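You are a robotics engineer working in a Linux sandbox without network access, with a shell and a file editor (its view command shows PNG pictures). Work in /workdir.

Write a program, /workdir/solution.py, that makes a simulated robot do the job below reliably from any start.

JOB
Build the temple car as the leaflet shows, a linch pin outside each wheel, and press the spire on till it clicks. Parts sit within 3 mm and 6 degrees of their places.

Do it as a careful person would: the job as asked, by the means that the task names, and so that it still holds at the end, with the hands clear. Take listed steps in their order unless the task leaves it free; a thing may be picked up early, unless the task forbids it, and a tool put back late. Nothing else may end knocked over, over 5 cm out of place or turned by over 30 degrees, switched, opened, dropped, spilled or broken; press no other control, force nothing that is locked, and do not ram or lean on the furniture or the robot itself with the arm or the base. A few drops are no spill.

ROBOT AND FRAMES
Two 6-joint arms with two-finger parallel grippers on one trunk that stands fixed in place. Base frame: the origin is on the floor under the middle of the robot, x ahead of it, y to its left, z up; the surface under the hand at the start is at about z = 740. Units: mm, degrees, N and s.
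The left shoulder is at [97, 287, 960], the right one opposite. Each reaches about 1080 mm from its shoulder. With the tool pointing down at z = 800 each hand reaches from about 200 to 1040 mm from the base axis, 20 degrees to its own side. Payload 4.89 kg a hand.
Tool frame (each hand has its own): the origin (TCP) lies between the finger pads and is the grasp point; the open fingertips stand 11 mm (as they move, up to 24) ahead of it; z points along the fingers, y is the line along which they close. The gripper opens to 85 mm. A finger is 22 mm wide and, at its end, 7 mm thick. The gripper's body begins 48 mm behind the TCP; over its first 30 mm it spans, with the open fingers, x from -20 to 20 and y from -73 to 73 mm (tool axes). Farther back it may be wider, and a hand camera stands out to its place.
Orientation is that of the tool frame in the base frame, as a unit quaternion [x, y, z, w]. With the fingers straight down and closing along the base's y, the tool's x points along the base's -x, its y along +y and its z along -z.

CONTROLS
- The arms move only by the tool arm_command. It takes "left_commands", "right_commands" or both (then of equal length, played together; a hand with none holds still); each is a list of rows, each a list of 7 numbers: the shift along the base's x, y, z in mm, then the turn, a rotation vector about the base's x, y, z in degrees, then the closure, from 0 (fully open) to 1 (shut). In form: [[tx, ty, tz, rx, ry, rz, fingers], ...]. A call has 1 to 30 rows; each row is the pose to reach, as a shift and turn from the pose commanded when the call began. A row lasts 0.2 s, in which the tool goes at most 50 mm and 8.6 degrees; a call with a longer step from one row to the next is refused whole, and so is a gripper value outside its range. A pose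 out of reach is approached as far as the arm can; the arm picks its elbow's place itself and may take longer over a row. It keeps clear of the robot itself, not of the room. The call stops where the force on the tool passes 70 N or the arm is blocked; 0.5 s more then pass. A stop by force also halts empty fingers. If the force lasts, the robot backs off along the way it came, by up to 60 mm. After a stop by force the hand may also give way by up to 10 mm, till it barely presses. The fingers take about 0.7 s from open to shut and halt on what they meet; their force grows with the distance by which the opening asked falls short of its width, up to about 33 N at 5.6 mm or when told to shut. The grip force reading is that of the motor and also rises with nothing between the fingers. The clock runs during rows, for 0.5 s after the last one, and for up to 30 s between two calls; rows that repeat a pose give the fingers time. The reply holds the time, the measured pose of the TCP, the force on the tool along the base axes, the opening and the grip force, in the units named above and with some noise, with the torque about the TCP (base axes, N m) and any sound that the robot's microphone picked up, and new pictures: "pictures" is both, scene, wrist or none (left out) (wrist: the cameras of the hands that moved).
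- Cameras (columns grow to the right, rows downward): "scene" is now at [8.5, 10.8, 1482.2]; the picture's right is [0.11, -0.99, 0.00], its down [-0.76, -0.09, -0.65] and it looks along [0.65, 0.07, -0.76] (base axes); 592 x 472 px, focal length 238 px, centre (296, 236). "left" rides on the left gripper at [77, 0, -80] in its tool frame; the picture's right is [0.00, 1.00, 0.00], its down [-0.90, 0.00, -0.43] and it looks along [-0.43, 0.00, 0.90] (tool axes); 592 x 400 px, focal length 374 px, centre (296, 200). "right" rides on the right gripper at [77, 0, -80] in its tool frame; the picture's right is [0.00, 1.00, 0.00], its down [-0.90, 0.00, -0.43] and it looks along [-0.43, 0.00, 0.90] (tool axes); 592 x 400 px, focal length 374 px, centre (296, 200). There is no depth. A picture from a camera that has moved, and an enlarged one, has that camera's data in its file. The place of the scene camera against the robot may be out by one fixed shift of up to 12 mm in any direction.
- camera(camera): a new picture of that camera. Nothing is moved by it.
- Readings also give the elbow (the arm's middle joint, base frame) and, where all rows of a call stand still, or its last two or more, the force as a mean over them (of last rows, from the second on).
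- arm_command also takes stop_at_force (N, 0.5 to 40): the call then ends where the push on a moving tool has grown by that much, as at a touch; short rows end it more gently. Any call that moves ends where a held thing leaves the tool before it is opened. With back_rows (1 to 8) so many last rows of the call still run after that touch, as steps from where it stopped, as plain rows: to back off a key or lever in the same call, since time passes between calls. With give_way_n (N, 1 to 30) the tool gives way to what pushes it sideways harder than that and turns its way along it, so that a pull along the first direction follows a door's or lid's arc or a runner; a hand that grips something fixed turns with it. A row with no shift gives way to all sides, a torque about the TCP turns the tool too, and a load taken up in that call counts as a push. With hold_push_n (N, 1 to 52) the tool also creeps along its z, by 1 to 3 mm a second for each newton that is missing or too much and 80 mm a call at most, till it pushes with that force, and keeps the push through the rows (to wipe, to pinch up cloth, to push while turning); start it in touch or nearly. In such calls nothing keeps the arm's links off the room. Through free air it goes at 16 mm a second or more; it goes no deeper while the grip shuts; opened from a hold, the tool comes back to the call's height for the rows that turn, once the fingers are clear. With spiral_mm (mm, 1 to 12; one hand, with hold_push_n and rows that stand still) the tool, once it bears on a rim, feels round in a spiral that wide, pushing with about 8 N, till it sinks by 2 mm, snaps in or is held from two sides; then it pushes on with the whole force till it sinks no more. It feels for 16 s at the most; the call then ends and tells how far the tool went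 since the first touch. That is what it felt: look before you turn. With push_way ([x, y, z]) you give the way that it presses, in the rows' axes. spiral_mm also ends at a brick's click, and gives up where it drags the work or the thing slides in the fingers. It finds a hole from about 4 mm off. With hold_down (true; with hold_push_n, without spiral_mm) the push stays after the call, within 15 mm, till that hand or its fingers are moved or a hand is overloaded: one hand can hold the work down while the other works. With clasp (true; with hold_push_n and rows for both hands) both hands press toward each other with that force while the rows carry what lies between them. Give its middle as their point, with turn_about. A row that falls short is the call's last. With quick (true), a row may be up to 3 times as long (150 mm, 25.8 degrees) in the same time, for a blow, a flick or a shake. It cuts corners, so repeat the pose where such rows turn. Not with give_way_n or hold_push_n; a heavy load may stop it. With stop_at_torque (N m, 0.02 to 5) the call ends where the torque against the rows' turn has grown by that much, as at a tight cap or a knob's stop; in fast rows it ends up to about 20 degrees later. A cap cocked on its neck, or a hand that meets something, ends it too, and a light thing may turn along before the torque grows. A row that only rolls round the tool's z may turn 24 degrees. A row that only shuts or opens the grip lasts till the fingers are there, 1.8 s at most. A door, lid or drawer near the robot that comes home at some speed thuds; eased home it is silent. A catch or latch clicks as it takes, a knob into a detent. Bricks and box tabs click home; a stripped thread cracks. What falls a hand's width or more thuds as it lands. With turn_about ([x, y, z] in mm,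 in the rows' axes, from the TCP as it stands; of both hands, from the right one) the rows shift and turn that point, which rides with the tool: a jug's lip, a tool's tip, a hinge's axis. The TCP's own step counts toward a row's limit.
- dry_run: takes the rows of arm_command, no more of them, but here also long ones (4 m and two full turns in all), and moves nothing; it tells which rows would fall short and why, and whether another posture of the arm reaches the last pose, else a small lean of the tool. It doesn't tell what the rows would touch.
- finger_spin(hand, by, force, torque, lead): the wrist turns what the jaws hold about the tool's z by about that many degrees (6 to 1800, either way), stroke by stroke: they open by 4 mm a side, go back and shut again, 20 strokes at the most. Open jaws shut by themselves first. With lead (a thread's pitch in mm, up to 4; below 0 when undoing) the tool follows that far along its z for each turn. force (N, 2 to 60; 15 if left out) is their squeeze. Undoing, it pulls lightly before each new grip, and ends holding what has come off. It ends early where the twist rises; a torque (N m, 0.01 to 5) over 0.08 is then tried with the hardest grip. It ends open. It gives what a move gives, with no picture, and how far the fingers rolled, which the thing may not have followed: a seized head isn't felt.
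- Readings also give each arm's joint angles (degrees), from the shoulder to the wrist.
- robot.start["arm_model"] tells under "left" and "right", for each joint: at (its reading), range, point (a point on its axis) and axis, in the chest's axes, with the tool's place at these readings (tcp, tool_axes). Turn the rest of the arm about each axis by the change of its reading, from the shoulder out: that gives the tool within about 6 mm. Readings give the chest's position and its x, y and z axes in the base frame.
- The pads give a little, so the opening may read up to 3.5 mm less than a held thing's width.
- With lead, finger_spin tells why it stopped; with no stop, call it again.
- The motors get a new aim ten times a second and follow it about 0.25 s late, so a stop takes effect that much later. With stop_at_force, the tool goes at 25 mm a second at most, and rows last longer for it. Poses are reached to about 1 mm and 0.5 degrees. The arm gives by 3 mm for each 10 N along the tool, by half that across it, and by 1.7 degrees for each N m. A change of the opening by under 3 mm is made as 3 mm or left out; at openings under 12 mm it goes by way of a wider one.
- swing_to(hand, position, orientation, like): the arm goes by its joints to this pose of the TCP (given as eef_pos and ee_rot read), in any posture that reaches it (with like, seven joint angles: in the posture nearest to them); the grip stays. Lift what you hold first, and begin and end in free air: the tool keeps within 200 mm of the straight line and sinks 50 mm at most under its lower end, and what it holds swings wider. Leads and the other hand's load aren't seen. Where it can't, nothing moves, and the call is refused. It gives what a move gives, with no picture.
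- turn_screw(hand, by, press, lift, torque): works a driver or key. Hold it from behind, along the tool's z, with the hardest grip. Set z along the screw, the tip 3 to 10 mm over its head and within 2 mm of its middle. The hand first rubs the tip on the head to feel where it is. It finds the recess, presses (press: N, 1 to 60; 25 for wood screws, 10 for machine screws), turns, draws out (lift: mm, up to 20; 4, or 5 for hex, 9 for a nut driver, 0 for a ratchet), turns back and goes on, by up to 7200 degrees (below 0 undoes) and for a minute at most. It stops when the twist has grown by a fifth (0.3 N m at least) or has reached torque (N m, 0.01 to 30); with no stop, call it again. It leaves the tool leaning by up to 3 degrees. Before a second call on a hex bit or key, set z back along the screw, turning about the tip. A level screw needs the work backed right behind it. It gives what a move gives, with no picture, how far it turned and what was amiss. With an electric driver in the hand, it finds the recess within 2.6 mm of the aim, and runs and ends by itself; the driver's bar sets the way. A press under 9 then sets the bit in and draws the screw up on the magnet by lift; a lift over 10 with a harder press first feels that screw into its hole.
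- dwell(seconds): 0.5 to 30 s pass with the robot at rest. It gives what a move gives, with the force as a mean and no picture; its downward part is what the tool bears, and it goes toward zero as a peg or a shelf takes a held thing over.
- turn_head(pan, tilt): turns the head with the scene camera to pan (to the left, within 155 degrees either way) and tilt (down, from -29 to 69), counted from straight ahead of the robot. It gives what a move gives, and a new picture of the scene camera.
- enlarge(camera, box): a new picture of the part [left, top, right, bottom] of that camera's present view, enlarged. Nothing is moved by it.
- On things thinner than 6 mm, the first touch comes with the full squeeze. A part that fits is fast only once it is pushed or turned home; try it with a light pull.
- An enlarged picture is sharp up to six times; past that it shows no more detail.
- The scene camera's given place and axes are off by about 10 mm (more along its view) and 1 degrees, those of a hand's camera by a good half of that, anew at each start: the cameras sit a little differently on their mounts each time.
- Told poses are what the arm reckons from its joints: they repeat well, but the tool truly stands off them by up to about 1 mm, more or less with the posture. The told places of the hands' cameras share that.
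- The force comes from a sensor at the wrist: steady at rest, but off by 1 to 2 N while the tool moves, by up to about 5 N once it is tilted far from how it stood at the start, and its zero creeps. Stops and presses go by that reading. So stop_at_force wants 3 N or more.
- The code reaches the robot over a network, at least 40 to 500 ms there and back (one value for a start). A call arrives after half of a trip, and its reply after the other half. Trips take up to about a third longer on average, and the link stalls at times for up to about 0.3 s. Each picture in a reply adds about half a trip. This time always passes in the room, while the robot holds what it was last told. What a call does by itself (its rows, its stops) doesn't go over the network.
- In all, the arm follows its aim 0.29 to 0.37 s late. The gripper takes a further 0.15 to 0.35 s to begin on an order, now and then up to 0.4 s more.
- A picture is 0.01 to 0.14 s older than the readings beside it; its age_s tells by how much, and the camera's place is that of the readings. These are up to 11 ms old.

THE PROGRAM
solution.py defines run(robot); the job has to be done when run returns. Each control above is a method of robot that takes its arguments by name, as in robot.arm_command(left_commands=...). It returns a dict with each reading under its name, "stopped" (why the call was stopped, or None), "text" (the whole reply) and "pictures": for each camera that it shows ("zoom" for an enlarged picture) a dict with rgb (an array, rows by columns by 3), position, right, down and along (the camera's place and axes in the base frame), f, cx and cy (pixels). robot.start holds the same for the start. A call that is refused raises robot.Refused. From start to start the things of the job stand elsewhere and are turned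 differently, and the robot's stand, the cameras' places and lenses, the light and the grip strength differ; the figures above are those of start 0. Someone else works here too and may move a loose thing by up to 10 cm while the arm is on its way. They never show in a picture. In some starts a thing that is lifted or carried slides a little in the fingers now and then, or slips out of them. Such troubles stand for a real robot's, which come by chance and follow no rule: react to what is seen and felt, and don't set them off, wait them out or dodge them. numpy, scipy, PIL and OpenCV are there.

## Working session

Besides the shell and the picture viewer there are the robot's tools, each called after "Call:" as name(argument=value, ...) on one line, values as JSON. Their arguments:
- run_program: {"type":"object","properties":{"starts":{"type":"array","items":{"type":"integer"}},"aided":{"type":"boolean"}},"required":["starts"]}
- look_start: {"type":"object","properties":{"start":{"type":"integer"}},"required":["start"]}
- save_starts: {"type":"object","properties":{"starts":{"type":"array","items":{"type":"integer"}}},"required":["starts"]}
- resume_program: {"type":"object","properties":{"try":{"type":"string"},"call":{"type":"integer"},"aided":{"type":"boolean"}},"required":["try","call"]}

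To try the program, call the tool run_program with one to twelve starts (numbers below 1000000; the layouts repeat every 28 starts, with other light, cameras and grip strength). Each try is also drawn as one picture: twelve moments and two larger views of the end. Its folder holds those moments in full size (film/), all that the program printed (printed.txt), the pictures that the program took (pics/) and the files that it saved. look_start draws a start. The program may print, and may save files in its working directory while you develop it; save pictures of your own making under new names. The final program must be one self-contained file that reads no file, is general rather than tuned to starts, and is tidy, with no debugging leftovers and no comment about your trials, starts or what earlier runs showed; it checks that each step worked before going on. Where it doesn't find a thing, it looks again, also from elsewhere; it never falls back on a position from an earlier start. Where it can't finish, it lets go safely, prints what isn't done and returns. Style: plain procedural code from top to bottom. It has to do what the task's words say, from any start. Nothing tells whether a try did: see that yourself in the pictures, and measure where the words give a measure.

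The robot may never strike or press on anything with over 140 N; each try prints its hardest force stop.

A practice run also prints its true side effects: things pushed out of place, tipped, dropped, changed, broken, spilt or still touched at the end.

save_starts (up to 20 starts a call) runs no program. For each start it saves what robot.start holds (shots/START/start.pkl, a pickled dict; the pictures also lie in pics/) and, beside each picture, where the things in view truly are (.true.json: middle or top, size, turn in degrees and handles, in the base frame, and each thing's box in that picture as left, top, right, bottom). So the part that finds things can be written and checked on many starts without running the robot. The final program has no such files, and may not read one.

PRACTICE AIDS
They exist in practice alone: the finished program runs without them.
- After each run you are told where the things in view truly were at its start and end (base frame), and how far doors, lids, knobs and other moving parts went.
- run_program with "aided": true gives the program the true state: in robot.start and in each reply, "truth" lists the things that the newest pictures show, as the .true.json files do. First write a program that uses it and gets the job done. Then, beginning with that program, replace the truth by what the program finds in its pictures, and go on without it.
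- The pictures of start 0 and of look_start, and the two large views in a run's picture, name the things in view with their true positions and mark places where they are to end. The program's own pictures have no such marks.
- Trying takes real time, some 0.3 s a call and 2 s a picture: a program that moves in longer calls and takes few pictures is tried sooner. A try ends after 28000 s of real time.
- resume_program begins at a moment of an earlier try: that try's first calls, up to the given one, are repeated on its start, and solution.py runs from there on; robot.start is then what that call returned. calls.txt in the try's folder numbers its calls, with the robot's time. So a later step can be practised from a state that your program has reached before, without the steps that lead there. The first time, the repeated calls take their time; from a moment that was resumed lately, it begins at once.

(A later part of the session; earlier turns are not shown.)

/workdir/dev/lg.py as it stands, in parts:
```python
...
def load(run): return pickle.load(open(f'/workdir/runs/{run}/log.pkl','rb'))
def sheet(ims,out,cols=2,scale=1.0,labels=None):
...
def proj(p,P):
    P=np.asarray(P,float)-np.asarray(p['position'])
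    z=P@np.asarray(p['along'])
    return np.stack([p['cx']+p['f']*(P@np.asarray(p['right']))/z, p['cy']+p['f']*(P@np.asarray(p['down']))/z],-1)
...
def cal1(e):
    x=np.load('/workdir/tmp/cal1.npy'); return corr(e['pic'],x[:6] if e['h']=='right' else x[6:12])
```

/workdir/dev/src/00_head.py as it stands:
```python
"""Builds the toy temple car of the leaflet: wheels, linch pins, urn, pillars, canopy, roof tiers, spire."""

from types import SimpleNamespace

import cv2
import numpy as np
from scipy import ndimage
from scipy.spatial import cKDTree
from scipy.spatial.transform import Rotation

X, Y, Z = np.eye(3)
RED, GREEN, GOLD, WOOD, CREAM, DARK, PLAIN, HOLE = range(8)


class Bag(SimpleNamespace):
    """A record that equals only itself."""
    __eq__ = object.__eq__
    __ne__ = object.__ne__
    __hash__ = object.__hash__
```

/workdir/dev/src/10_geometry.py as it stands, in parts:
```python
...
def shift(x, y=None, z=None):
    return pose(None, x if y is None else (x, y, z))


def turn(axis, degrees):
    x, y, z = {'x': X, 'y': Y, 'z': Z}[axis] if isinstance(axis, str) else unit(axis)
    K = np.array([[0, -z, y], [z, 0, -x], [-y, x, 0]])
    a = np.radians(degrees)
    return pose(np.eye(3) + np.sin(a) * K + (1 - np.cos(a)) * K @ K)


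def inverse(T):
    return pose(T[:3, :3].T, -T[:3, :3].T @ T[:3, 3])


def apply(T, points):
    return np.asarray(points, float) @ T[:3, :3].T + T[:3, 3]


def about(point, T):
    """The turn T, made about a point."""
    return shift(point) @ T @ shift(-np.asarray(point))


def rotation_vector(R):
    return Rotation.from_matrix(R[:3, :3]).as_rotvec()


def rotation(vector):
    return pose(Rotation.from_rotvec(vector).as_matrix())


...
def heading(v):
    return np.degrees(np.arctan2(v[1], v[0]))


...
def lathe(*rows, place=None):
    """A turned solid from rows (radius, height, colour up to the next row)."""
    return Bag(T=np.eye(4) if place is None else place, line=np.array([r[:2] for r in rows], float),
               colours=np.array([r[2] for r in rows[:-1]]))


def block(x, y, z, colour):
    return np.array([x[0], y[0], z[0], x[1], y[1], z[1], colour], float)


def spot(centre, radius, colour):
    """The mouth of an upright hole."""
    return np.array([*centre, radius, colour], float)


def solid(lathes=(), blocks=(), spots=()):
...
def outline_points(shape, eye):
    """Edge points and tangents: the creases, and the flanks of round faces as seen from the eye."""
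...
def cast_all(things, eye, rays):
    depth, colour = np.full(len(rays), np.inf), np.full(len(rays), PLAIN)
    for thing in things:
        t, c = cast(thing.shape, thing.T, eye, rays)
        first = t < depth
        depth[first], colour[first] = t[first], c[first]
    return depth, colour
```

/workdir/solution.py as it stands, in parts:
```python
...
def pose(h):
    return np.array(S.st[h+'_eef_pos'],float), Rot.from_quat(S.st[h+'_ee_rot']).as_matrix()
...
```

View /workdir/tmp/a.png

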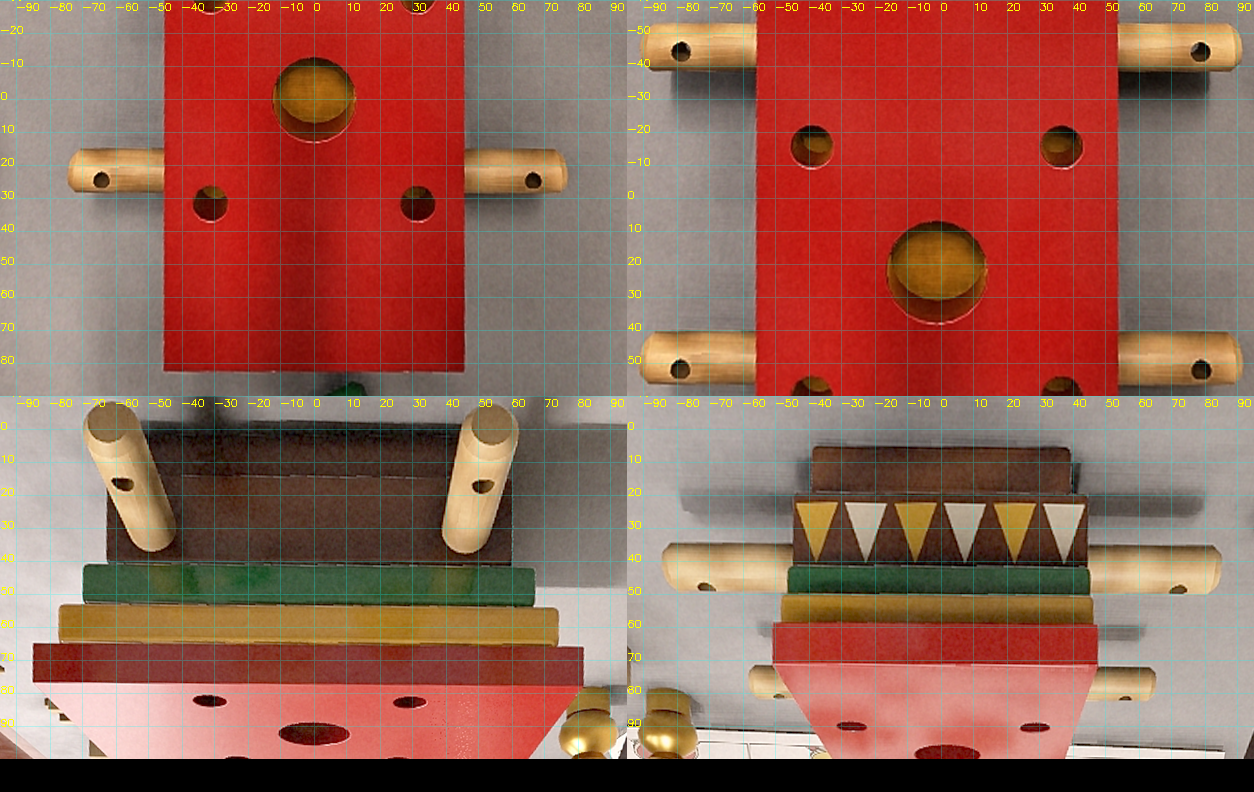

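```bash
cd /workdir/dev; cat > src/20_parts.py <<'EOF'
# ---------------------------------------------------------------- the kit, in mm, each part standing on z = 0

DECK = 78.0
SIDE = 45.0
AXLE_HEIGHT, AXLE_OFFSET, AXLE_END, PIN_PLACE = 33.5, 46.0, 88.0, 76.0
POST = 31.5
PEG = 10.0
DRUM, TIER, MAST = 26.0, 24.0, 111.0
CORNERS = [(1, 1), (1, -1), (-1, 1), (-1, -1)]


def tier_shape(rim, band, collar, colour):
    return solid([lathe((5.8, 0, colour), (rim, 0, CREAM), (rim, 3, CREAM), (band, 4.7, colour),
                        (collar, 13.4, colour), (collar, 17.4, CREAM), (collar, 20.4, colour),
                        (collar, TIER, colour), (5.8, TIER, HOLE), (5.8, 0, HOLE))])


def kit_shapes():
    axle = [(0, -AXLE_END, WOOD), (5, -AXLE_END, WOOD), (7, 2.5 - AXLE_END, WOOD),
            (7, AXLE_END - 2.5, WOOD), (5, AXLE_END, WOOD), (0, AXLE_END, WOOD)]
    wide = (-SIDE, SIDE)
    return {
        'body': solid(
            [lathe(*axle, place=shift(0, s * AXLE_OFFSET, AXLE_HEIGHT) @ turn('y', 90)) for s in (1, -1)],
            [block(wide, (-81, 81), (68, DECK), RED), block(wide, (-73, 73), (58, 68), GOLD),
             block(wide, (-66, 66), (48, 58), GREEN), block(wide, (-60, 60), (20, 48), DARK),
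             block((-40, 40), (-55, 55), (0, 20), DARK)],
            [spot((a * POST, b * POST, DECK), 5.1, HOLE) for a, b in CORNERS] + [spot((0, 0, DECK), 12.5, HOLE)]
            + [spot((a * PIN_PLACE, b * AXLE_OFFSET, AXLE_HEIGHT + 6.7), 3, HOLE) for a, b in CORNERS]),
        'wheel': solid([lathe(
            (7.8, -10, CREAM), (9, -11, GOLD), (11, -10, GOLD), (11, -6, GREEN), (16, -6, GOLD), (23.1, -6, RED),
            (28, -6, RED), (29, -5, RED), (29, 5, RED), (28, 6, RED), (23.1, 6, GOLD), (16, 6, GREEN),
            (11, 6, GOLD), (11, 10, GOLD), (9, 11, CREAM), (7.8, 10, HOLE), (7.8, -10, HOLE))]),
        'pin': solid([lathe((0, 0, WOOD), (1.2, 0, WOOD), (2.4, 3, WOOD), (2.4, 19, GREEN), (5, 19, GREEN),
                            (6, 20, GREEN), (6, 32, GREEN), (4, 35, GREEN), (0, 35, GREEN))]),
        'urn': solid([lathe((0, 0, GOLD), (12, 0, GOLD), (12, 12, GOLD), (9, 14, GOLD), (14, 20, GOLD),
                            (16, 26, GOLD), (13.5, 33, GOLD), (7, 38, GOLD), (11, 41, GOLD), (6, 43, GOLD),
                            (7, 45, GOLD), (1, 51, GOLD), (0, 51, GOLD))]),
        'pillar': solid([lathe(
            (0, 0, CREAM), (3, 0, CREAM), (4.5, 2, CREAM), (4.5, 10, GOLD), (8, 10, GOLD), (8, 16, GOLD),
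            (6, 18.5, GOLD), (7.8, 22.3, GREEN), (6.2, 26.5, GREEN), (6.6, 38.2, GOLD), (7.8, 41.2, RED),
            (7.8, 49.2, GOLD), (6.6, 52.2, GREEN), (6.2, 63.5, GREEN), (7.8, 67.7, GOLD), (6, 71.5, GOLD),
            (8, 74, GOLD), (8, 80, RED), (4.5, 80, CREAM), (4.5, 88, CREAM), (3, 90, CREAM), (0, 90, CREAM))]),
        'canopy': solid(
            [lathe((22, 10, RED), (22, DRUM, RED), (5, DRUM, WOOD), (5, MAST - 3, WOOD), (3, MAST, WOOD),
                   (0, MAST, WOOD))],
            [block((-47, 47), (-47, 47), (0, 10), GOLD)],
            [spot((a * POST, b * POST, 10), 5.6, HOLE) for a, b in CORNERS]),
        'green tier': tier_shape(46, 42, 26, GREEN),
        'red tier': tier_shape(37, 33.5, 20, RED),
        'yellow tier': tier_shape(28, 25, 14, GOLD),
        'spire': solid([lathe((0, 12, HOLE), (5.2, 12, HOLE), (5.2, 2, GOLD), (7, 0, GOLD), (11, 0, GOLD),
                              (11, 14, GOLD), (8, 14, GOLD), (12, 19, GOLD), (11.5, 24, GOLD), (4, 29, GOLD),
                              (7, 32, GOLD), (3, 35.7, GOLD), (0.5, 46, GOLD), (0, 46, GOLD))]),
        'pillar rack': solid([], [block((-45, 45), (-13, 13), (0, 12), WOOD)]),
        'pin rack': solid([], [block((-38, 38), (-12, 12), (0, 21), WOOD)],
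                          [spot((s * 25.5, 0, 21), 3, HOLE) for s in (1, -1)]),
        'wheel rack': solid([], [block((-21, 21), (7, 13), (0, 8), WOOD), block((-21, 21), (-13, -7), (0, 8), WOOD),
                                 block((20, 26), (-7, 7), (0, 5), WOOD), block((-26, -20), (-7, 7), (0, 5), WOOD)]),
    }


SHAPES = kit_shapes()
EOF
cat > src/30_vision.py <<'EOF'
# ---------------------------------------------------------------- pictures

def make_view(picture, fix, balance):
    """A picture with its camera pose, corrected by the calibration `fix`."""
    told = pose(np.array([picture['right'], picture['down'], picture['along']], float).T, picture['position'])
    u, _, vt = np.linalg.svd(told[:3, :3])
    told[:3, :3] = u @ vt
    return Bag(rgb=np.asarray(picture['rgb']), told=told, T=told @ fix, balance=balance, colours=None, fingers=[],
               f=float(picture['f']), c=np.array([picture['cx'], picture['cy']], float))


def project(view, points):
    p = (np.asarray(points, float) - view.T[:3, 3]) @ view.T[:3, :3]
    return view.c + view.f * p[..., :2] / np.maximum(p[..., 2:], 1.0)


def rays_of(view, pixels):
    d = np.concatenate([(pixels - view.c) / view.f, np.ones((len(pixels), 1))], 1) @ view.T[:3, :3].T
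    return d / np.linalg.norm(d, axis=1, keepdims=True)


def on_level(view, pixels, z):
    d = rays_of(view, np.atleast_2d(np.asarray(pixels, float)))
    return view.T[:3, 3] + d * (z - view.T[2, 3]) / d[:, 2:]


def inside(view, pixels, margin=0):
    height, width = view.rgb.shape[:2]
    return ((pixels >= margin) & (pixels <= (width - margin, height - margin))).all(-1)


def sample(image, pixels):
    q = (pixels - 0.5).astype(np.float32)
    return cv2.remap(image, q[..., 0], q[..., 1], cv2.INTER_LINEAR, borderMode=cv2.BORDER_REPLICATE)


def ramp(x, a, b):
    return np.clip((x - a) / (b - a), 0, 1)


def grey_balance(rgb):
    """Channel gains that make the table top, the commonest pale colour, a neutral grey."""
    p = rgb[::4, ::4].reshape(-1, 3).astype(np.float32) + 1
    p = p[(p.min(1) > 50) & (p.max(1) < 235) & (p.min(1) > 0.72 * p.max(1))]
    if len(p) < 200:
        return np.ones(3, np.float32)
    return 1 / np.median(p / p.mean(1, keepdims=True), axis=0)


def colours_of(view):
    """For each colour class a map of how well each pixel fits it, from 0 to 1."""
    if view.colours is None:
        view.smooth = cv2.GaussianBlur(view.rgb.astype(np.float32) * (view.balance / 255), (0, 0), 0.7)
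        hue, saturation, value = cv2.split(cv2.cvtColor(view.smooth, cv2.COLOR_RGB2HSV))
        hue = np.where(hue > 270, hue - 360, hue)
        s = saturation * value / (value + 0.07)
        warm = ramp(hue, 12, 22) * ramp(hue, 70, 55)
        plain = ramp(s, 0.22, 0.1)
        grey = np.median(value[plain > 0.9]) if (plain > 0.9).sum() > 500 else 0.5
        bright = ramp(value / grey, 1.05, 1.35)
        maps = np.zeros((8,) + hue.shape, np.float32)
        maps[RED] = ramp(hue, -40, -25) * ramp(hue, 22, 12) * ramp(s, 0.16, 0.36)
        maps[GREEN] = ramp(hue, 65, 90) * ramp(hue, 190, 170) * ramp(s, 0.12, 0.3)
        maps[GOLD] = warm * ramp(s, 0.38, 0.58)
        maps[WOOD] = warm * ramp(s, 0.1, 0.24) * ramp(s, 0.72, 0.55)
        maps[CREAM] = np.maximum(warm * ramp(s, 0.07, 0.16), bright) * ramp(s, 0.5, 0.33)
        maps[DARK] = ramp(value / grey, 0.6, 0.3)
        maps[PLAIN] = plain
        view.colours = maps
    return view.colours


# ---------------------------------------------------------------- fitting a shape to the edges in pictures

def visible_edges(view, thing, others):
    """Edge points of a thing that show in the view, with the colours to expect on both sides."""
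    eye = view.T[:3, 3]
    points, tangents = outline_points(thing.shape, apply(inverse(thing.T), eye))
    world = apply(thing.T, points)
    pixels = project(view, world)
    along = project(view, world + 0.1 * tangents @ thing.T[:3, :3].T) - pixels
    length = np.linalg.norm(along, axis=1)
    far = np.linalg.norm(world - eye, axis=1)
    keep = inside(view, pixels, 4) & (length > 0.015 * view.f / far)
    points, pixels, far = points[keep], pixels[keep], far[keep]
    normals = along[keep][:, ::-1] * (1, -1) / length[keep, None]

    def sides(things, offset):
        both = np.concatenate([pixels - offset[:, None] * normals, pixels + offset[:, None] * normals])
        depth, colour = cast_all(things, eye, rays_of(view, both))
        return depth.reshape(2, -1) - far, colour.reshape(2, -1)

    depth, colour = sides([thing], 0.02 * view.f / far)
    keep = (np.abs(depth.min(0)) < 1.8) & (colour[0] != colour[1])
    points, pixels, normals, far, own = points[keep], pixels[keep], normals[keep], far[keep], colour[:, keep]
    owned = np.abs(depth[:, keep]) < 1.8
    depth, colour = sides([thing] + list(others) + view.fingers, np.maximum(1.5, 0.4 * view.f / far))
    keep = (depth.min(0) > -5) & (colour[0] != colour[1]) & ((colour == own) | ~owned).all(0)
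    return Bag(points=points[keep], normals=normals[keep], colour=colour[:, keep], owned=owned[:, keep])


def match_edges(view, edges, T, reach):
    """Looks along each edge's normal, up to `reach` mm, for the expected change of colour."""
    world = apply(T, edges.points)
    pixels = project(view, world)
    scale = view.f / np.linalg.norm(world.mean(0) - view.T[:3, 3])
    step = max(0.7, reach * scale / 16)
    half, flank = int(np.ceil(max(reach * scale, 2.5) / step)), int(np.clip(0.9 * scale / step, 3, 6))
    offsets = np.arange(-half - 2 * flank, half + 2 * flank + 1) * step
    line = pixels[:, None] + offsets[None, :, None] * edges.normals[:, None]
    aside = edges.normals[:, None, ::-1] * (1, -1)
    maps = colours_of(view)
    rgb = sum(sample(view.smooth, line + k * aside) for k in (-1, 0, 1)) / 3
    fits = np.stack([sample(m, line) for m in maps])
    rows = np.arange(len(pixels))
    value = rgb.max(2)
    fits[HOLE] = ramp(value / (value.max(1, keepdims=True) + 1e-3), 0.95, 0.6)
    own = [fits[edges.colour[k], rows] * edges.owned[k][:, None] for k in (0, 1)]
    total = np.pad(np.cumsum(own[1] - own[0], 1), ((0, 0), (1, 0)))
    middle = np.arange(2 * flank, 2 * flank + 2 * half + 1)
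    score = (total[:, middle + flank + 1] - total[:, middle + 1] - total[:, middle] + total[:, middle - flank]) / flank
    score /= np.maximum(1, edges.owned.sum(0) * 0.7)[:, None]
    best = middle[(score * np.exp(-0.35 * (offsets[middle] / offsets[middle[-1]]) ** 2)).argmax(1)]
    strength = score[rows, best - middle[0]]
    window = rgb[rows[:, None], best[:, None] + np.arange(-flank - 1, flank + 2)]
    contrast = window[:, -2:].mean(1) - window[:, :2].mean(1)
    rise = np.maximum(((window[:, 2:] - window[:, :-2]) * contrast[:, None]).sum(2), 0)
    rise = np.maximum(rise - 0.4 * rise.max(1, keepdims=True), 0) + 1e-9
    found = offsets[best] + step * (rise * np.arange(-flank, flank + 1)).sum(1) / rise.sum(1)
    target = pixels + found[:, None] * edges.normals
    weight = ramp(strength, 0.2, 0.55) * ramp(np.linalg.norm(contrast, axis=1), 0.03, 0.1) * inside(view, target, 2)
    return target, weight


def edge_terms(view, edges, T, target, pivot):
    """Distances (mm) of the edges from their matches, and their change with a small shift and turn."""
    world = apply(T, edges.points)
    local = apply(inverse(view.T), world)
    error = ((project(view, world) - target) * edges.normals).sum(1) * local[:, 2] / view.f
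    push = np.c_[edges.normals, -(edges.normals * local[:, :2]).sum(1) / local[:, 2]] @ view.T[:3, :3].T
    return error, np.c_[push, np.cross(world - pivot, push)]


def stiffness(shifts, turns, axes=np.eye(3)):
    """Prior weights for a pose that is known to within these mm and degrees along the given axes."""
    K = np.zeros((6, 6))
    K[:3, :3] = axes @ np.diag(np.asarray(shifts, float) ** -2) @ axes.T
    K[3:, 3:] = axes @ np.diag(np.radians(turns) ** -2.0) @ axes.T
    return K


def robust(error, weight, reach):
    return weight * np.maximum(1 - (error / max(0.7, reach)) ** 2, 0) ** 2 / max(0.4, 0.4 * reach) ** 2


def fit(thing, views, prior, others=(), reaches=(6, 3, 1.5, 0.8)):
    """The pose near thing.T that fits the views best, and the share of its edges found there."""
    trial = Bag(shape=thing.shape, T=thing.T.copy())
    home = apply(thing.T, thing.shape.centre)
    share = 0.0
    for reach in reaches:
        seen = [(view, visible_edges(view, trial, others)) for view in views]
        seen = [(view, edges) for view, edges in seen if len(edges.points) > 5]
        if not seen:
            return thing.T.copy(), 0.0
        for _ in range(2):
            matches = [match_edges(view, edges, trial.T, reach) for view, edges in seen]
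            weight = np.concatenate([w for _, w in matches])
            for _ in range(4):
                pivot = apply(trial.T, thing.shape.centre)
                terms = [edge_terms(v, e, trial.T, m[0], pivot) for (v, e), m in zip(seen, matches)]
                error, J = (np.concatenate(t) for t in zip(*terms))
                w = robust(error, weight, reach * 1.2)
                away = np.r_[pivot - home, rotation_vector(trial.T @ inverse(thing.T))]
                d = -np.linalg.solve(J.T @ (J * w[:, None]) + prior, J.T @ (w * error) + prior @ away)
                trial.T = shift(d[:3]) @ about(pivot, rotation(d[3:])) @ trial.T
        grain = np.concatenate([np.full(len(e.points), np.linalg.norm(home - v.T[:3, 3]) / v.f) for v, e in seen])
        share = float(np.mean((weight > 0.3) & (np.abs(error) < 0.5 + grain)))
    return trial.T, share
EOF
cat > build.py <<'EOF'
import sys,glob,os
def source(skip=()):
    fs=[f for f in sorted(glob.glob('/workdir/dev/src/*.py')) if os.path.basename(f)[:2] not in skip]
    return '\n\n'.join(open(f).read().strip('\n')+'\n' for f in fs)
if __name__=='__main__':
    s=source()
    for extra in sys.argv[1:]: s+='\n\n'+open(extra).read()
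    open('/workdir/solution.py','w').write(s)
    print(len(s.splitlines()),'lines')
EOF
cat > sol.py <<'EOF'
import build, pickle
exec(compile(build.source(),'/workdir/tmp/src_all.py','exec'))
open('/workdir/tmp/src_all.py','w').write(build.source())
from lg import load, sheet
def overlay(view,things,others=(),match=0,scale=1,crop=None):
    im=np.ascontiguousarray(view.rgb.copy()); off=np.zeros(2)
    if crop is not None:
        px=np.concatenate([project(view,apply(t.T,t.shape.skin)) for t in things]); lo=np.maximum(px.min(0)-8,0).astype(int); hi=np.minimum(px.max(0)+8,im.shape[1::-1]).astype(int)
        if (hi-lo).min()>4: im=im[lo[1]:hi[1],lo[0]:hi[0]]; off=lo
        scale=min(crop[0]/im.shape[1],crop[1]/im.shape[0])
    if scale!=1: im=cv2.resize(im,None,fx=scale,fy=scale,interpolation=cv2.INTER_CUBIC)
    for t in things:
        e=visible_edges(view,t,[o for o in list(things)+list(others) if o is not t])
        if not len(e.points): continue
        px=project(view,apply(t.T,e.points))
        for p in px: cv2.circle(im,tuple(int(v) for v in ((p-off)*scale-0.5)*16),16,(0,255,255),-1,cv2.LINE_AA,4)
        if match:
            q,w=match_edges(view,e,t.T,match)
            for p,k in zip(q,w):
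                if k>0.3: cv2.circle(im,tuple(int(v) for v in ((p-off)*scale-0.5)*16),14,(255,0,255),-1,cv2.LINE_AA,4)
    return im
def classimg(view):
    m=colours_of(view); pal=np.array([[255,0,0],[0,200,0],[255,200,0],[0,120,255],[255,255,255]],np.float32)
    k=m[:5].argmax(0); return (pal[k]*m[:5].max(0)[...,None]).astype(np.uint8)
EOF
cat > t1.py <<'EOF'
from sol import *
import time
x=np.load('/workdir/tmp/cal1.npy')
def fixof(d): return shift(d[:3])@rotation(-d[3:])
FIX={'right':fixof(x[:6]),'left':fixof(x[6:12])}
def V(e,bal=None): return make_view(e['pic'],FIX[e['h']],BAL[e['h']])
L4={e['tag']:e for e in load('004_start1')}; L6={e['tag']:e for e in load('006_start1')}
BAL={'right':grey_balance(L4['body']['pic']['rgb']),'left':grey_balance(L4['rack']['pic']['rgb'])}
free=stiffness([20,20,20],[20,20,20]); flat=stiffness([20,20,3],[.5,.5,20])
def T(name,T): return Bag(shape=SHAPES[name],T=T)
if __name__=='__main__':
    ims=[]
    for tag,name,T0,pr in [('bodyz','body',shift(669,11,740)@turn('z',-92),flat),('body2z','body',shift(669,11,740)@turn('z',-92),flat),('body3z','body',shift(669,11,740)@turn('z',-92),flat),
        ('wheel2z','wheel',shift(539,-131,768.5)@turn('z',-118)@turn('y',90),free),('pinz','pin',shift(631,-108,746)@turn('z',21)@turn('y',90)@shift(0,0,-17.5),flat),
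        ('urnz','urn',shift(818,171,740),flat),('canopyz','canopy',shift(802,410,740)@turn('z',-88),flat),('redz','red tier',shift(554,479,740),flat),
        ('greenz','green tier',shift(611,-427,740),flat),('yellowz','yellow tier',shift(847,-366,740),flat),('spirez','spire',shift(696,-151,752)@turn('z',-69)@turn('y',85)@shift(0,0,-23),flat),('pillarz','pillar',shift(530,-280,742),flat)]:
        v=V(L4[tag]); t=T(name,T0); t0=time.time(); t.T,s=fit(t,[v],pr)
        print(tag,np.round(apply(t.T,t.shape.centre),2),np.round(t.T[:3,2],3),round(heading(t.T[:3,0]),2),round(s,2),round(time.time()-t0,2))
        ims.append(overlay(v,[t],crop=(640,440)))
    sheet(ims[:6],'../tmp/a.png'); sheet(ims[6:],'../tmp/b.png')
EOF
python3 t1.py
```

```text
bodyz [668.49  10.8  780.77] [-0.005  0.002  1.   ] -91.3 0.99 0.12
body2z [668.19   8.14 781.36] [-0.004 -0.028  1.   ] -91.35 0.56 0.11
body3z [666.4   11.18 781.53] [-0.017  0.005  1.   ] -91.41 0.82 0.1
wheel2z [ 539.33 -131.78  771.13] [-0.456 -0.89  -0.012] 144.85 0.91 0.05
pinz [ 630.42 -108.43  747.3 ] [ 0.928  0.372 -0.001] -157.75 1.0 0.03
urnz [825.67 170.13 760.44] [-0.     0.002  1.   ] 1.57 0.75 0.04
canopyz [801.14 409.91 796.9 ] [0.005 0.005 1.   ] -87.61 0.79 0.06
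redz [554.72 481.49 753.55] [0.003 0.002 1.   ] -4.15 0.99 0.05
greenz [ 610.39 -429.06  755.04] [-0.007 -0.014  1.   ] -6.44 0.9 0.05
yellowz [ 846.04 -366.72  753.65] [-0.011  0.005  1.   ] -1.73 0.87 0.05
spirez [ 696.62 -151.56  755.78] [ 0.361 -0.928  0.09 ] -68.75 0.91 0.04
pillarz [ 530.07 -282.12  789.58] [-0.009 -0.005  1.   ] -9.25 0.9 0.06
```

View /workdir/tmp/a.png

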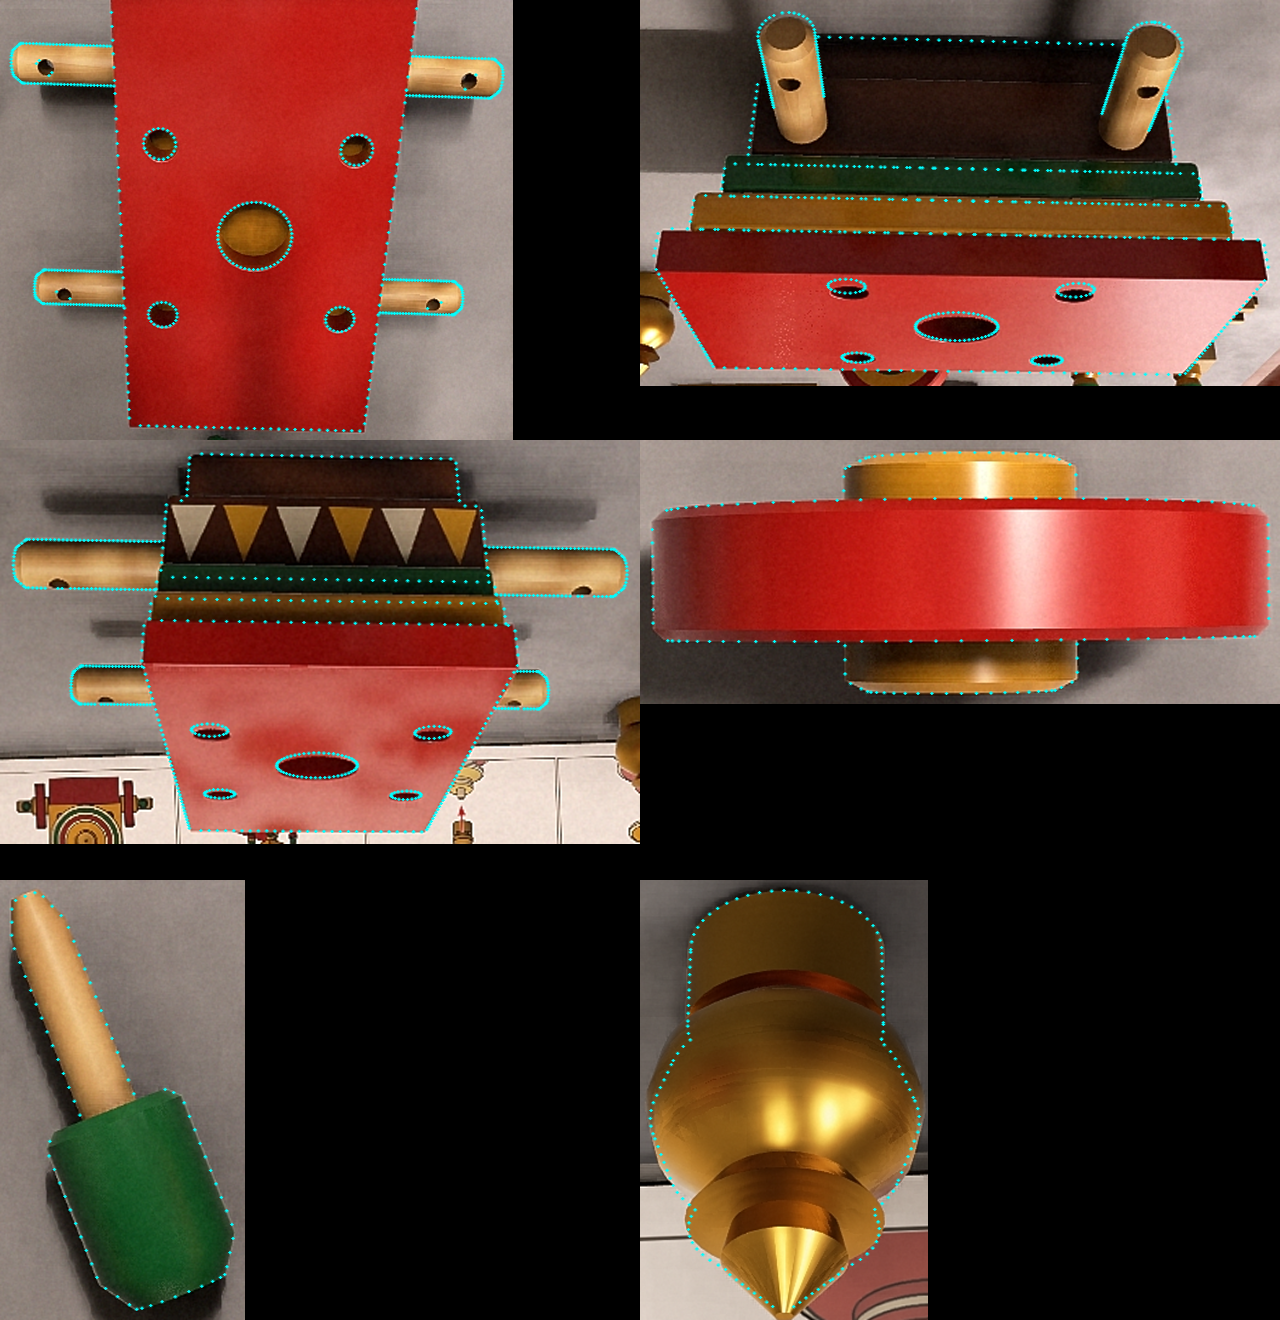

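View /workdir/tmp/b.png

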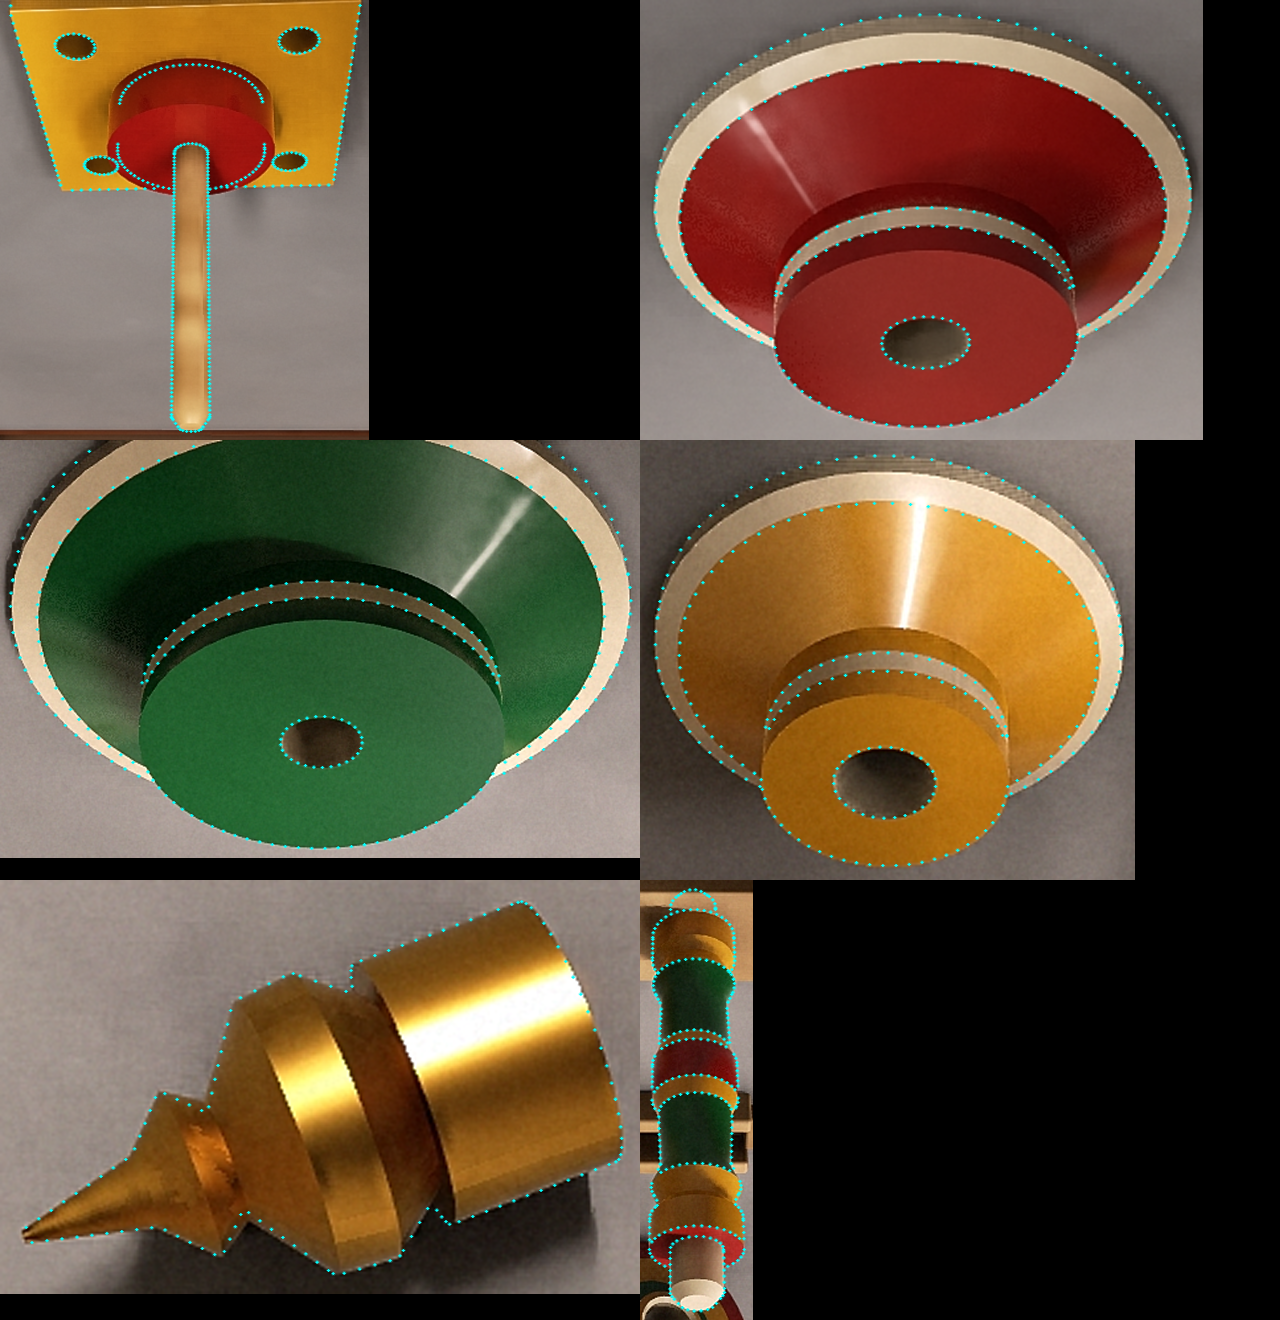

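```bash
cd /workdir/dev; python3 - <<'EOF'
import re
s=open('src/30_vision.py').read()
s=s.replace('''    """The pose near thing.T that fits the views best, and the share of its edges found there."""
    trial = Bag(shape=thing.shape, T=thing.T.copy())
    home = apply(thing.T, thing.shape.centre)
    share = 0.0
''','''    """The pose near thing.T that fits the views best, with the share of its edges found there."""
    trial = Bag(shape=thing.shape, T=thing.T.copy(), share=0.0, count=0, certainty=np.zeros((6, 6)))
    home = apply(thing.T, thing.shape.centre)
''').replace("            return thing.T.copy(), 0.0\n","            trial.share, trial.count = 0.0, 0\n            break\n").replace('''                d = -np.linalg.solve(J.T @ (J * w[:, None]) + prior, J.T @ (w * error) + prior @ away)
''','''                trial.certainty = J.T @ (J * w[:, None])
                d = -np.linalg.solve(trial.certainty + prior, J.T @ (w * error) + prior @ away)
''').replace('''        share = float(np.mean((weight > 0.3) & (np.abs(error) < 0.5 + grain)))
    return trial.T, share
''','''        trial.share, trial.count = float(np.mean((weight > 0.3) & (np.abs(error) < 0.5 + grain))), len(error)
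    return trial
''')
s+='''

def solve_mount(views, fits, T):
    """The camera correction and the body's level pose that best reconcile the fits of single views."""
    centre = SHAPES['body'].centre
    posture = np.diag([0.35 ** 2] * 3 + [np.radians(0.08) ** 2] * 3)
    seen = [inverse(view.T) @ found.T for view, found in zip(views, fits)]
    weights = [np.linalg.cholesky(np.linalg.inv(np.linalg.inv(found.certainty + 1e-3 * np.eye(6)) + posture)).T
               for found in fits]

    def unpack(x):
        return shift(x[:3]) @ rotation(x[3:6]), shift(x[6:9]) @ about(T[:3, 3], turn('z', x[9])) @ T

    def errors(x):
        fix, body = unpack(x)
        out = [x[:3] / 6, x[3:6] / np.radians(0.8)]
        for view, M, W in zip(views, seen, weights):
            there = view.told @ fix @ M
            out.append(W @ np.r_[apply(there, centre) - apply(body, centre), rotation_vector(there @ inverse(body))])
        return np.concatenate(out)

    return unpack(least_squares(errors, np.zeros(10), loss='soft_l1', f_scale=2, x_scale='jac').x)
'''
open('src/30_vision.py','w').write(s)
s=open('src/00_head.py').read().replace("from scipy.spatial import cKDTree","from scipy.optimize import least_squares\nfrom scipy.spatial import cKDTree"); open('src/00_head.py','w').write(s)
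s=open('src/20_parts.py').read()
s=s.replace('''(68, DECK), RED), block(wide, (-73, 73), (58, 68), GOLD),
             block(wide, (-66, 66), (48, 58), GREEN), block(wide, (-60, 60), (20, 48), DARK),''','''(66, DECK), RED), block(wide, (-74, 74), (55, 66), GOLD),
             block(wide, (-67, 67), (44, 55), GREEN), block(wide, (-60, 60), (18, 44), DARK),''').replace("(0, 20), DARK","(0, 18), DARK").replace("(22, 10, RED), (22, DRUM, RED)","(25, 10, RED), (25, DRUM, RED)")
open('src/20_parts.py','w').write(s)
EOF
cat > t2.py <<'EOF'
from t1 import *
np.set_printoptions(precision=2,suppress=True,linewidth=160)
L=[e for e in load('005_start1') if e['tag']=='cal']
for h in ('right','left'):
    E=[e for e in L if e['h']==h]
    vs=[V(e) for e in E]; B=shift(669.3,11,740)@turn('z',-91.3)
    fs=[fit(T('body',B),[v],free) for v in vs]
    fix,body=solve_mount(vs,fs,B)
    print(h,fix[:3,3],np.degrees(rotation_vector(fix)),body[:3,3],heading(body[:3,0]))
    for e,v,f in zip(E,vs,fs):
        v.T=v.told@fix
        g=fit(T('body',body),[v],free); k=fit(T('body',body),[v],stiffness([9,9,.02],[.01,.01,5]))
        print(round(g.share,2),apply(g.T,[0,0,60])-apply(body,[0,0,60]),np.degrees(rotation_vector(g.T@inverse(body))),k.T[:2,3]-body[:2,3],np.array(e['J'][h]).round())
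EOF
python3 t2.py
```

```text
right [-3.33  3.76  6.88] [-0.13  0.25 -0.  ] [668.57  10.9  740.5 ] -91.87050214887324
0.99 [ 0.04  0.02 -0.29] [ 0.03  0.08 -0.01] [-0.08  0.01] [ 26.  36.   0.  74. 110.  90.  26.]
0.97 [ 0.29 -0.13 -0.6 ] [ 0.09 -0.29  0.06] [ 0.32 -0.16] [23. 44.  0. 44. 74. 84. 23.]
0.9 [-0.34  0.07  0.28] [ 0.09  0.33 -0.02] [-0.29  0.08] [ 31.  28.   0.  97. 142. 100.  29.]
0.98 [-0.26 -0.07  0.12] [-0.11 -0.24 -0.01] [-0.15 -0.08] [ 27.  43.   0.  60.  96.  97. -42.]
0.94 [ 0.15  0.   -0.07] [ 0.08 -0.15  0.  ] [ 0.22 -0.  ] [  28.   37.    0.   74.  115.  100. -112.]
0.99 [ 0.09 -0.14 -0.05] [0.08 0.09 0.06] [ 0.03 -0.14] [ 35.  33.   0.  80. 116. 112. -38.]
0.97 [0.17 0.36 0.21] [-0.44 -0.15 -0.15] [0.25 0.37] [ 14.  32.   0.  79. 106.  68.  15.]
0.99 [-0.18  0.1   0.19] [ 0.11 -0.16  0.02] [-0.12  0.08] [ 22.  37.   0.  73. 110.  80.  92.]
0.93 [-0.06 -0.05 -0.11] [-0.03 -0.11 -0.01] [-0.   -0.04] [ 24.  34.   0.  81. 124.  87. 164.]
0.94 [-0.15 -0.1   0.24] [-0.03  0.03  0.02] [-0.1  -0.24] [ 35.  45.   0.  58.  98. 104. 106.]
left [ 1.23 -2.11  2.34] [-0.13 -0.74  0.17] [669.89  10.87 738.42] -92.02945399900013
0.99 [ 0.02 -0.09  0.  ] [0.06 0.03 0.02] [ 0.01 -0.08] [ 24.  34.   0.  77. 111.  90.  24.]
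0.97 [ 0.39 -0.28 -0.4 ] [ 0.05 -0.45  0.04] [ 0.44 -0.31] [22. 41.  0. 48. 75. 85. 21.]
0.9 [-0.39  0.07  0.35] [0.09 0.28 0.04] [-0.24  0.09] [ 29.  27.   0. 100. 144. 100.  28.]
0.99 [-0.26  0.13 -0.05] [ 0.11 -0.23  0.04] [-0.18  0.16] [ 26.  41.   0.  64.  97.  97. -44.]
0.94 [ 0.2   0.08 -0.22] [ 0.   -0.04 -0.01] [0.25 0.11] [  26.   35.    0.   77.  116.   99. -114.]
0.94 [-0.2  -0.19  0.07] [ 0.1  -0.33  0.07] [-0.11 -0.22] [ 18.  55.   0.  34.  67.  85. -51.]
0.98 [-0.05  0.35 -0.02] [-0.49 -0.13 -0.16] [-0.01  0.28] [ 31.  54.   0.  37.  72. 102.  31.]
0.99 [-0.17  0.14  0.11] [-0.11 -0.2  -0.01] [-0.08  0.13] [ 20.  35.   0.  75. 110.  80.  90.]
0.93 [ 0.04 -0.24 -0.1 ] [ 0.09 -0.09  0.02] [ 0.09 -0.25] [ 22.  32.   0.  84. 125.  87. 163.]
0.93 [0.03 0.1  0.23] [-0.08 -0.06 -0.12] [0.07 0.32] [ 34.  42.   0.  62. 100. 105. 104.]
```

```bash
cd /workdir/dev; sed -i 's/^FIX=.*/FIX={"right":shift(-3.33,3.76,6.88-0.3)@rotation(np.radians([-0.13,0.25,0])),"left":shift(1.23,-2.11,2.34-1.5)@rotation(np.radians([-0.13,-0.74,0.17]))}/' t1.py; cat > dims.py <<'EOF'
from t1 import *
np.set_printoptions(precision=2,suppress=True,linewidth=160)
def refine(make,P,items,prior,sweeps=2,step=0.3):
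    """items: list of (view,T0).  Gauss-Newton on dims by finite differences of the mean robust error."""
    def cost(P,Ts,upd=False):
        sh=make(P); c=0;n=0
        for k,(v,T0) in enumerate(Ts):
            f=fit(Bag(shape=sh,T=T0),[v],prior,reaches=(3,1.5,1.0) if upd else (1.0,))
            e=visible_edges(v,f,[]); q,w=match_edges(v,e,f.T,1.5); err,_=edge_terms(v,e,f.T,q,np.zeros(3))
            c+=(w*np.minimum(np.abs(err),1.2)**1.3).sum()/w.sum(); n+=1
            if upd: Ts[k]=(v,f.T)
        return c/n
    Ts=list(items)
    for s in range(sweeps):
        c0=cost(P,Ts,True)
        for k in P:
            if k.startswith('_'): continue
            a=cost({**P,k:P[k]-step},Ts); b=cost({**P,k:P[k]+step},Ts); c0=cost(P,Ts)
            d=a+b-2*c0
            P[k]=round(P[k]+float(np.clip((a-b)/(2*d)*step,-2*step,2*step) if d>1e-5 else np.sign(a-b)*step),2)
        print(round(c0,4),P,flush=True)
    cost(P,Ts,True)
    print([apply(T,[0,0,0]) for v,T in Ts])
    return Ts
def body(P):
    E=P['end']; r=P['r']; axle=[(0,-E,WOOD),(P['r2'],-E,WOOD),(r,P['ch']-E,WOOD),(r,E-P['ch'],WOOD),(P['r2'],E,WOOD),(0,E,WOOD)]
    w=(-P['side'],P['side']); sy=lambda a:(-P[a],P[a])
    return solid([lathe(*axle,place=shift(0,s*P['off'],P['h'])@turn('y',90)) for s in(1,-1)],
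      [block(w,sy('_L'),(P['z1'],78),RED),block(sy('w2'),sy('L2'),(P['z2'],P['z1']),GOLD),block(sy('w2'),sy('L3'),(P['z3'],P['z2']),GREEN),block(sy('w2'),(-60,60),(18,P['z3']),DARK),block((-40,40),(-55,55),(0,18),DARK)],
      [spot((a*P['post'],b*P['post'],78),P['rp'],HOLE) for a,b in CORNERS]+[spot((0,0,78),P['ru'],HOLE)]+[spot((a*P['pin'],b*P['off'],P['h']+r-.3),3,HOLE) for a,b in CORNERS])
if __name__=='__main__':
    B=shift(668.6,10.9,740.3)@turn('z',-91.9)
    L=[e for e in load('005_start1') if e['tag']=='cal']
    items=[(V(e),B) for e in [L4['bodyz'],L4['body2z'],L4['body3z'],L[0],L[3],L[6]]]
    P=dict(_L=81,side=45,w2=45,end=88,r=7,r2=5,ch=2.5,off=46,h=33.5,z1=66,z2=55,z3=44,L2=74,L3=67,post=31.5,rp=5.1,ru=12.5,pin=76)
    Ts=refine(body,P,items,stiffness([2,2,2],[.3,.3,1]),3,0.4)
    sheet([overlay(v,[Bag(shape=body(P),T=T)],crop=(640,440)) for v,T in Ts[:4]],'../tmp/a.png')
EOF
time python3 dims.py
```

```text
0.1348 {'_L': 81, 'side': 45.05, 'w2': 44.6, 'end': 87.81, 'r': 6.92, 'r2': 4.84, 'ch': 2.39, 'off': 45.98, 'h': 32.7, 'z1': 66.66, 'z2': 55.05, 'z3': 43.6, 'L2': 73.49, 'L3': 66.99, 'post': 30.7, 'rp': 4.98, 'ru': 12.45, 'pin': 75.42}
0.0976 {'_L': 81, 'side': 44.87, 'w2': 44.64, 'end': 87.83, 'r': 6.89, 'r2': 4.84, 'ch': 2.47, 'off': 45.96, 'h': 32.52, 'z1': 66.6, 'z2': 54.98, 'z3': 42.8, 'L2': 73.66, 'L3': 66.5, 'post': 31.14, 'rp': 5.01, 'ru': 12.43, 'pin': 75.46}
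0.0895 {'_L': 81, 'side': 44.87, 'w2': 44.61, 'end': 87.94, 'r': 6.89, 'r2': 4.85, 'ch': 2.44, 'off': 46.02, 'h': 32.45, 'z1': 66.44, 'z2': 54.83, 'z3': 42.67, 'L2': 73.64, 'L3': 66.58, 'post': 31.05, 'rp': 5.02, 'ru': 12.43, 'pin': 75.54}
[array([668.6 ,  11.04, 741.66]), array([668.36,  10.73, 741.51]), array([667.14,  10.76, 742.22]), array([668.5 ,  10.98, 741.41]), array([668.51,  10.67, 741.74]), array([668.87,  10.94, 741.57])]
real	0m33.350s
user	0m33.324s
sys	0m0.184s
```

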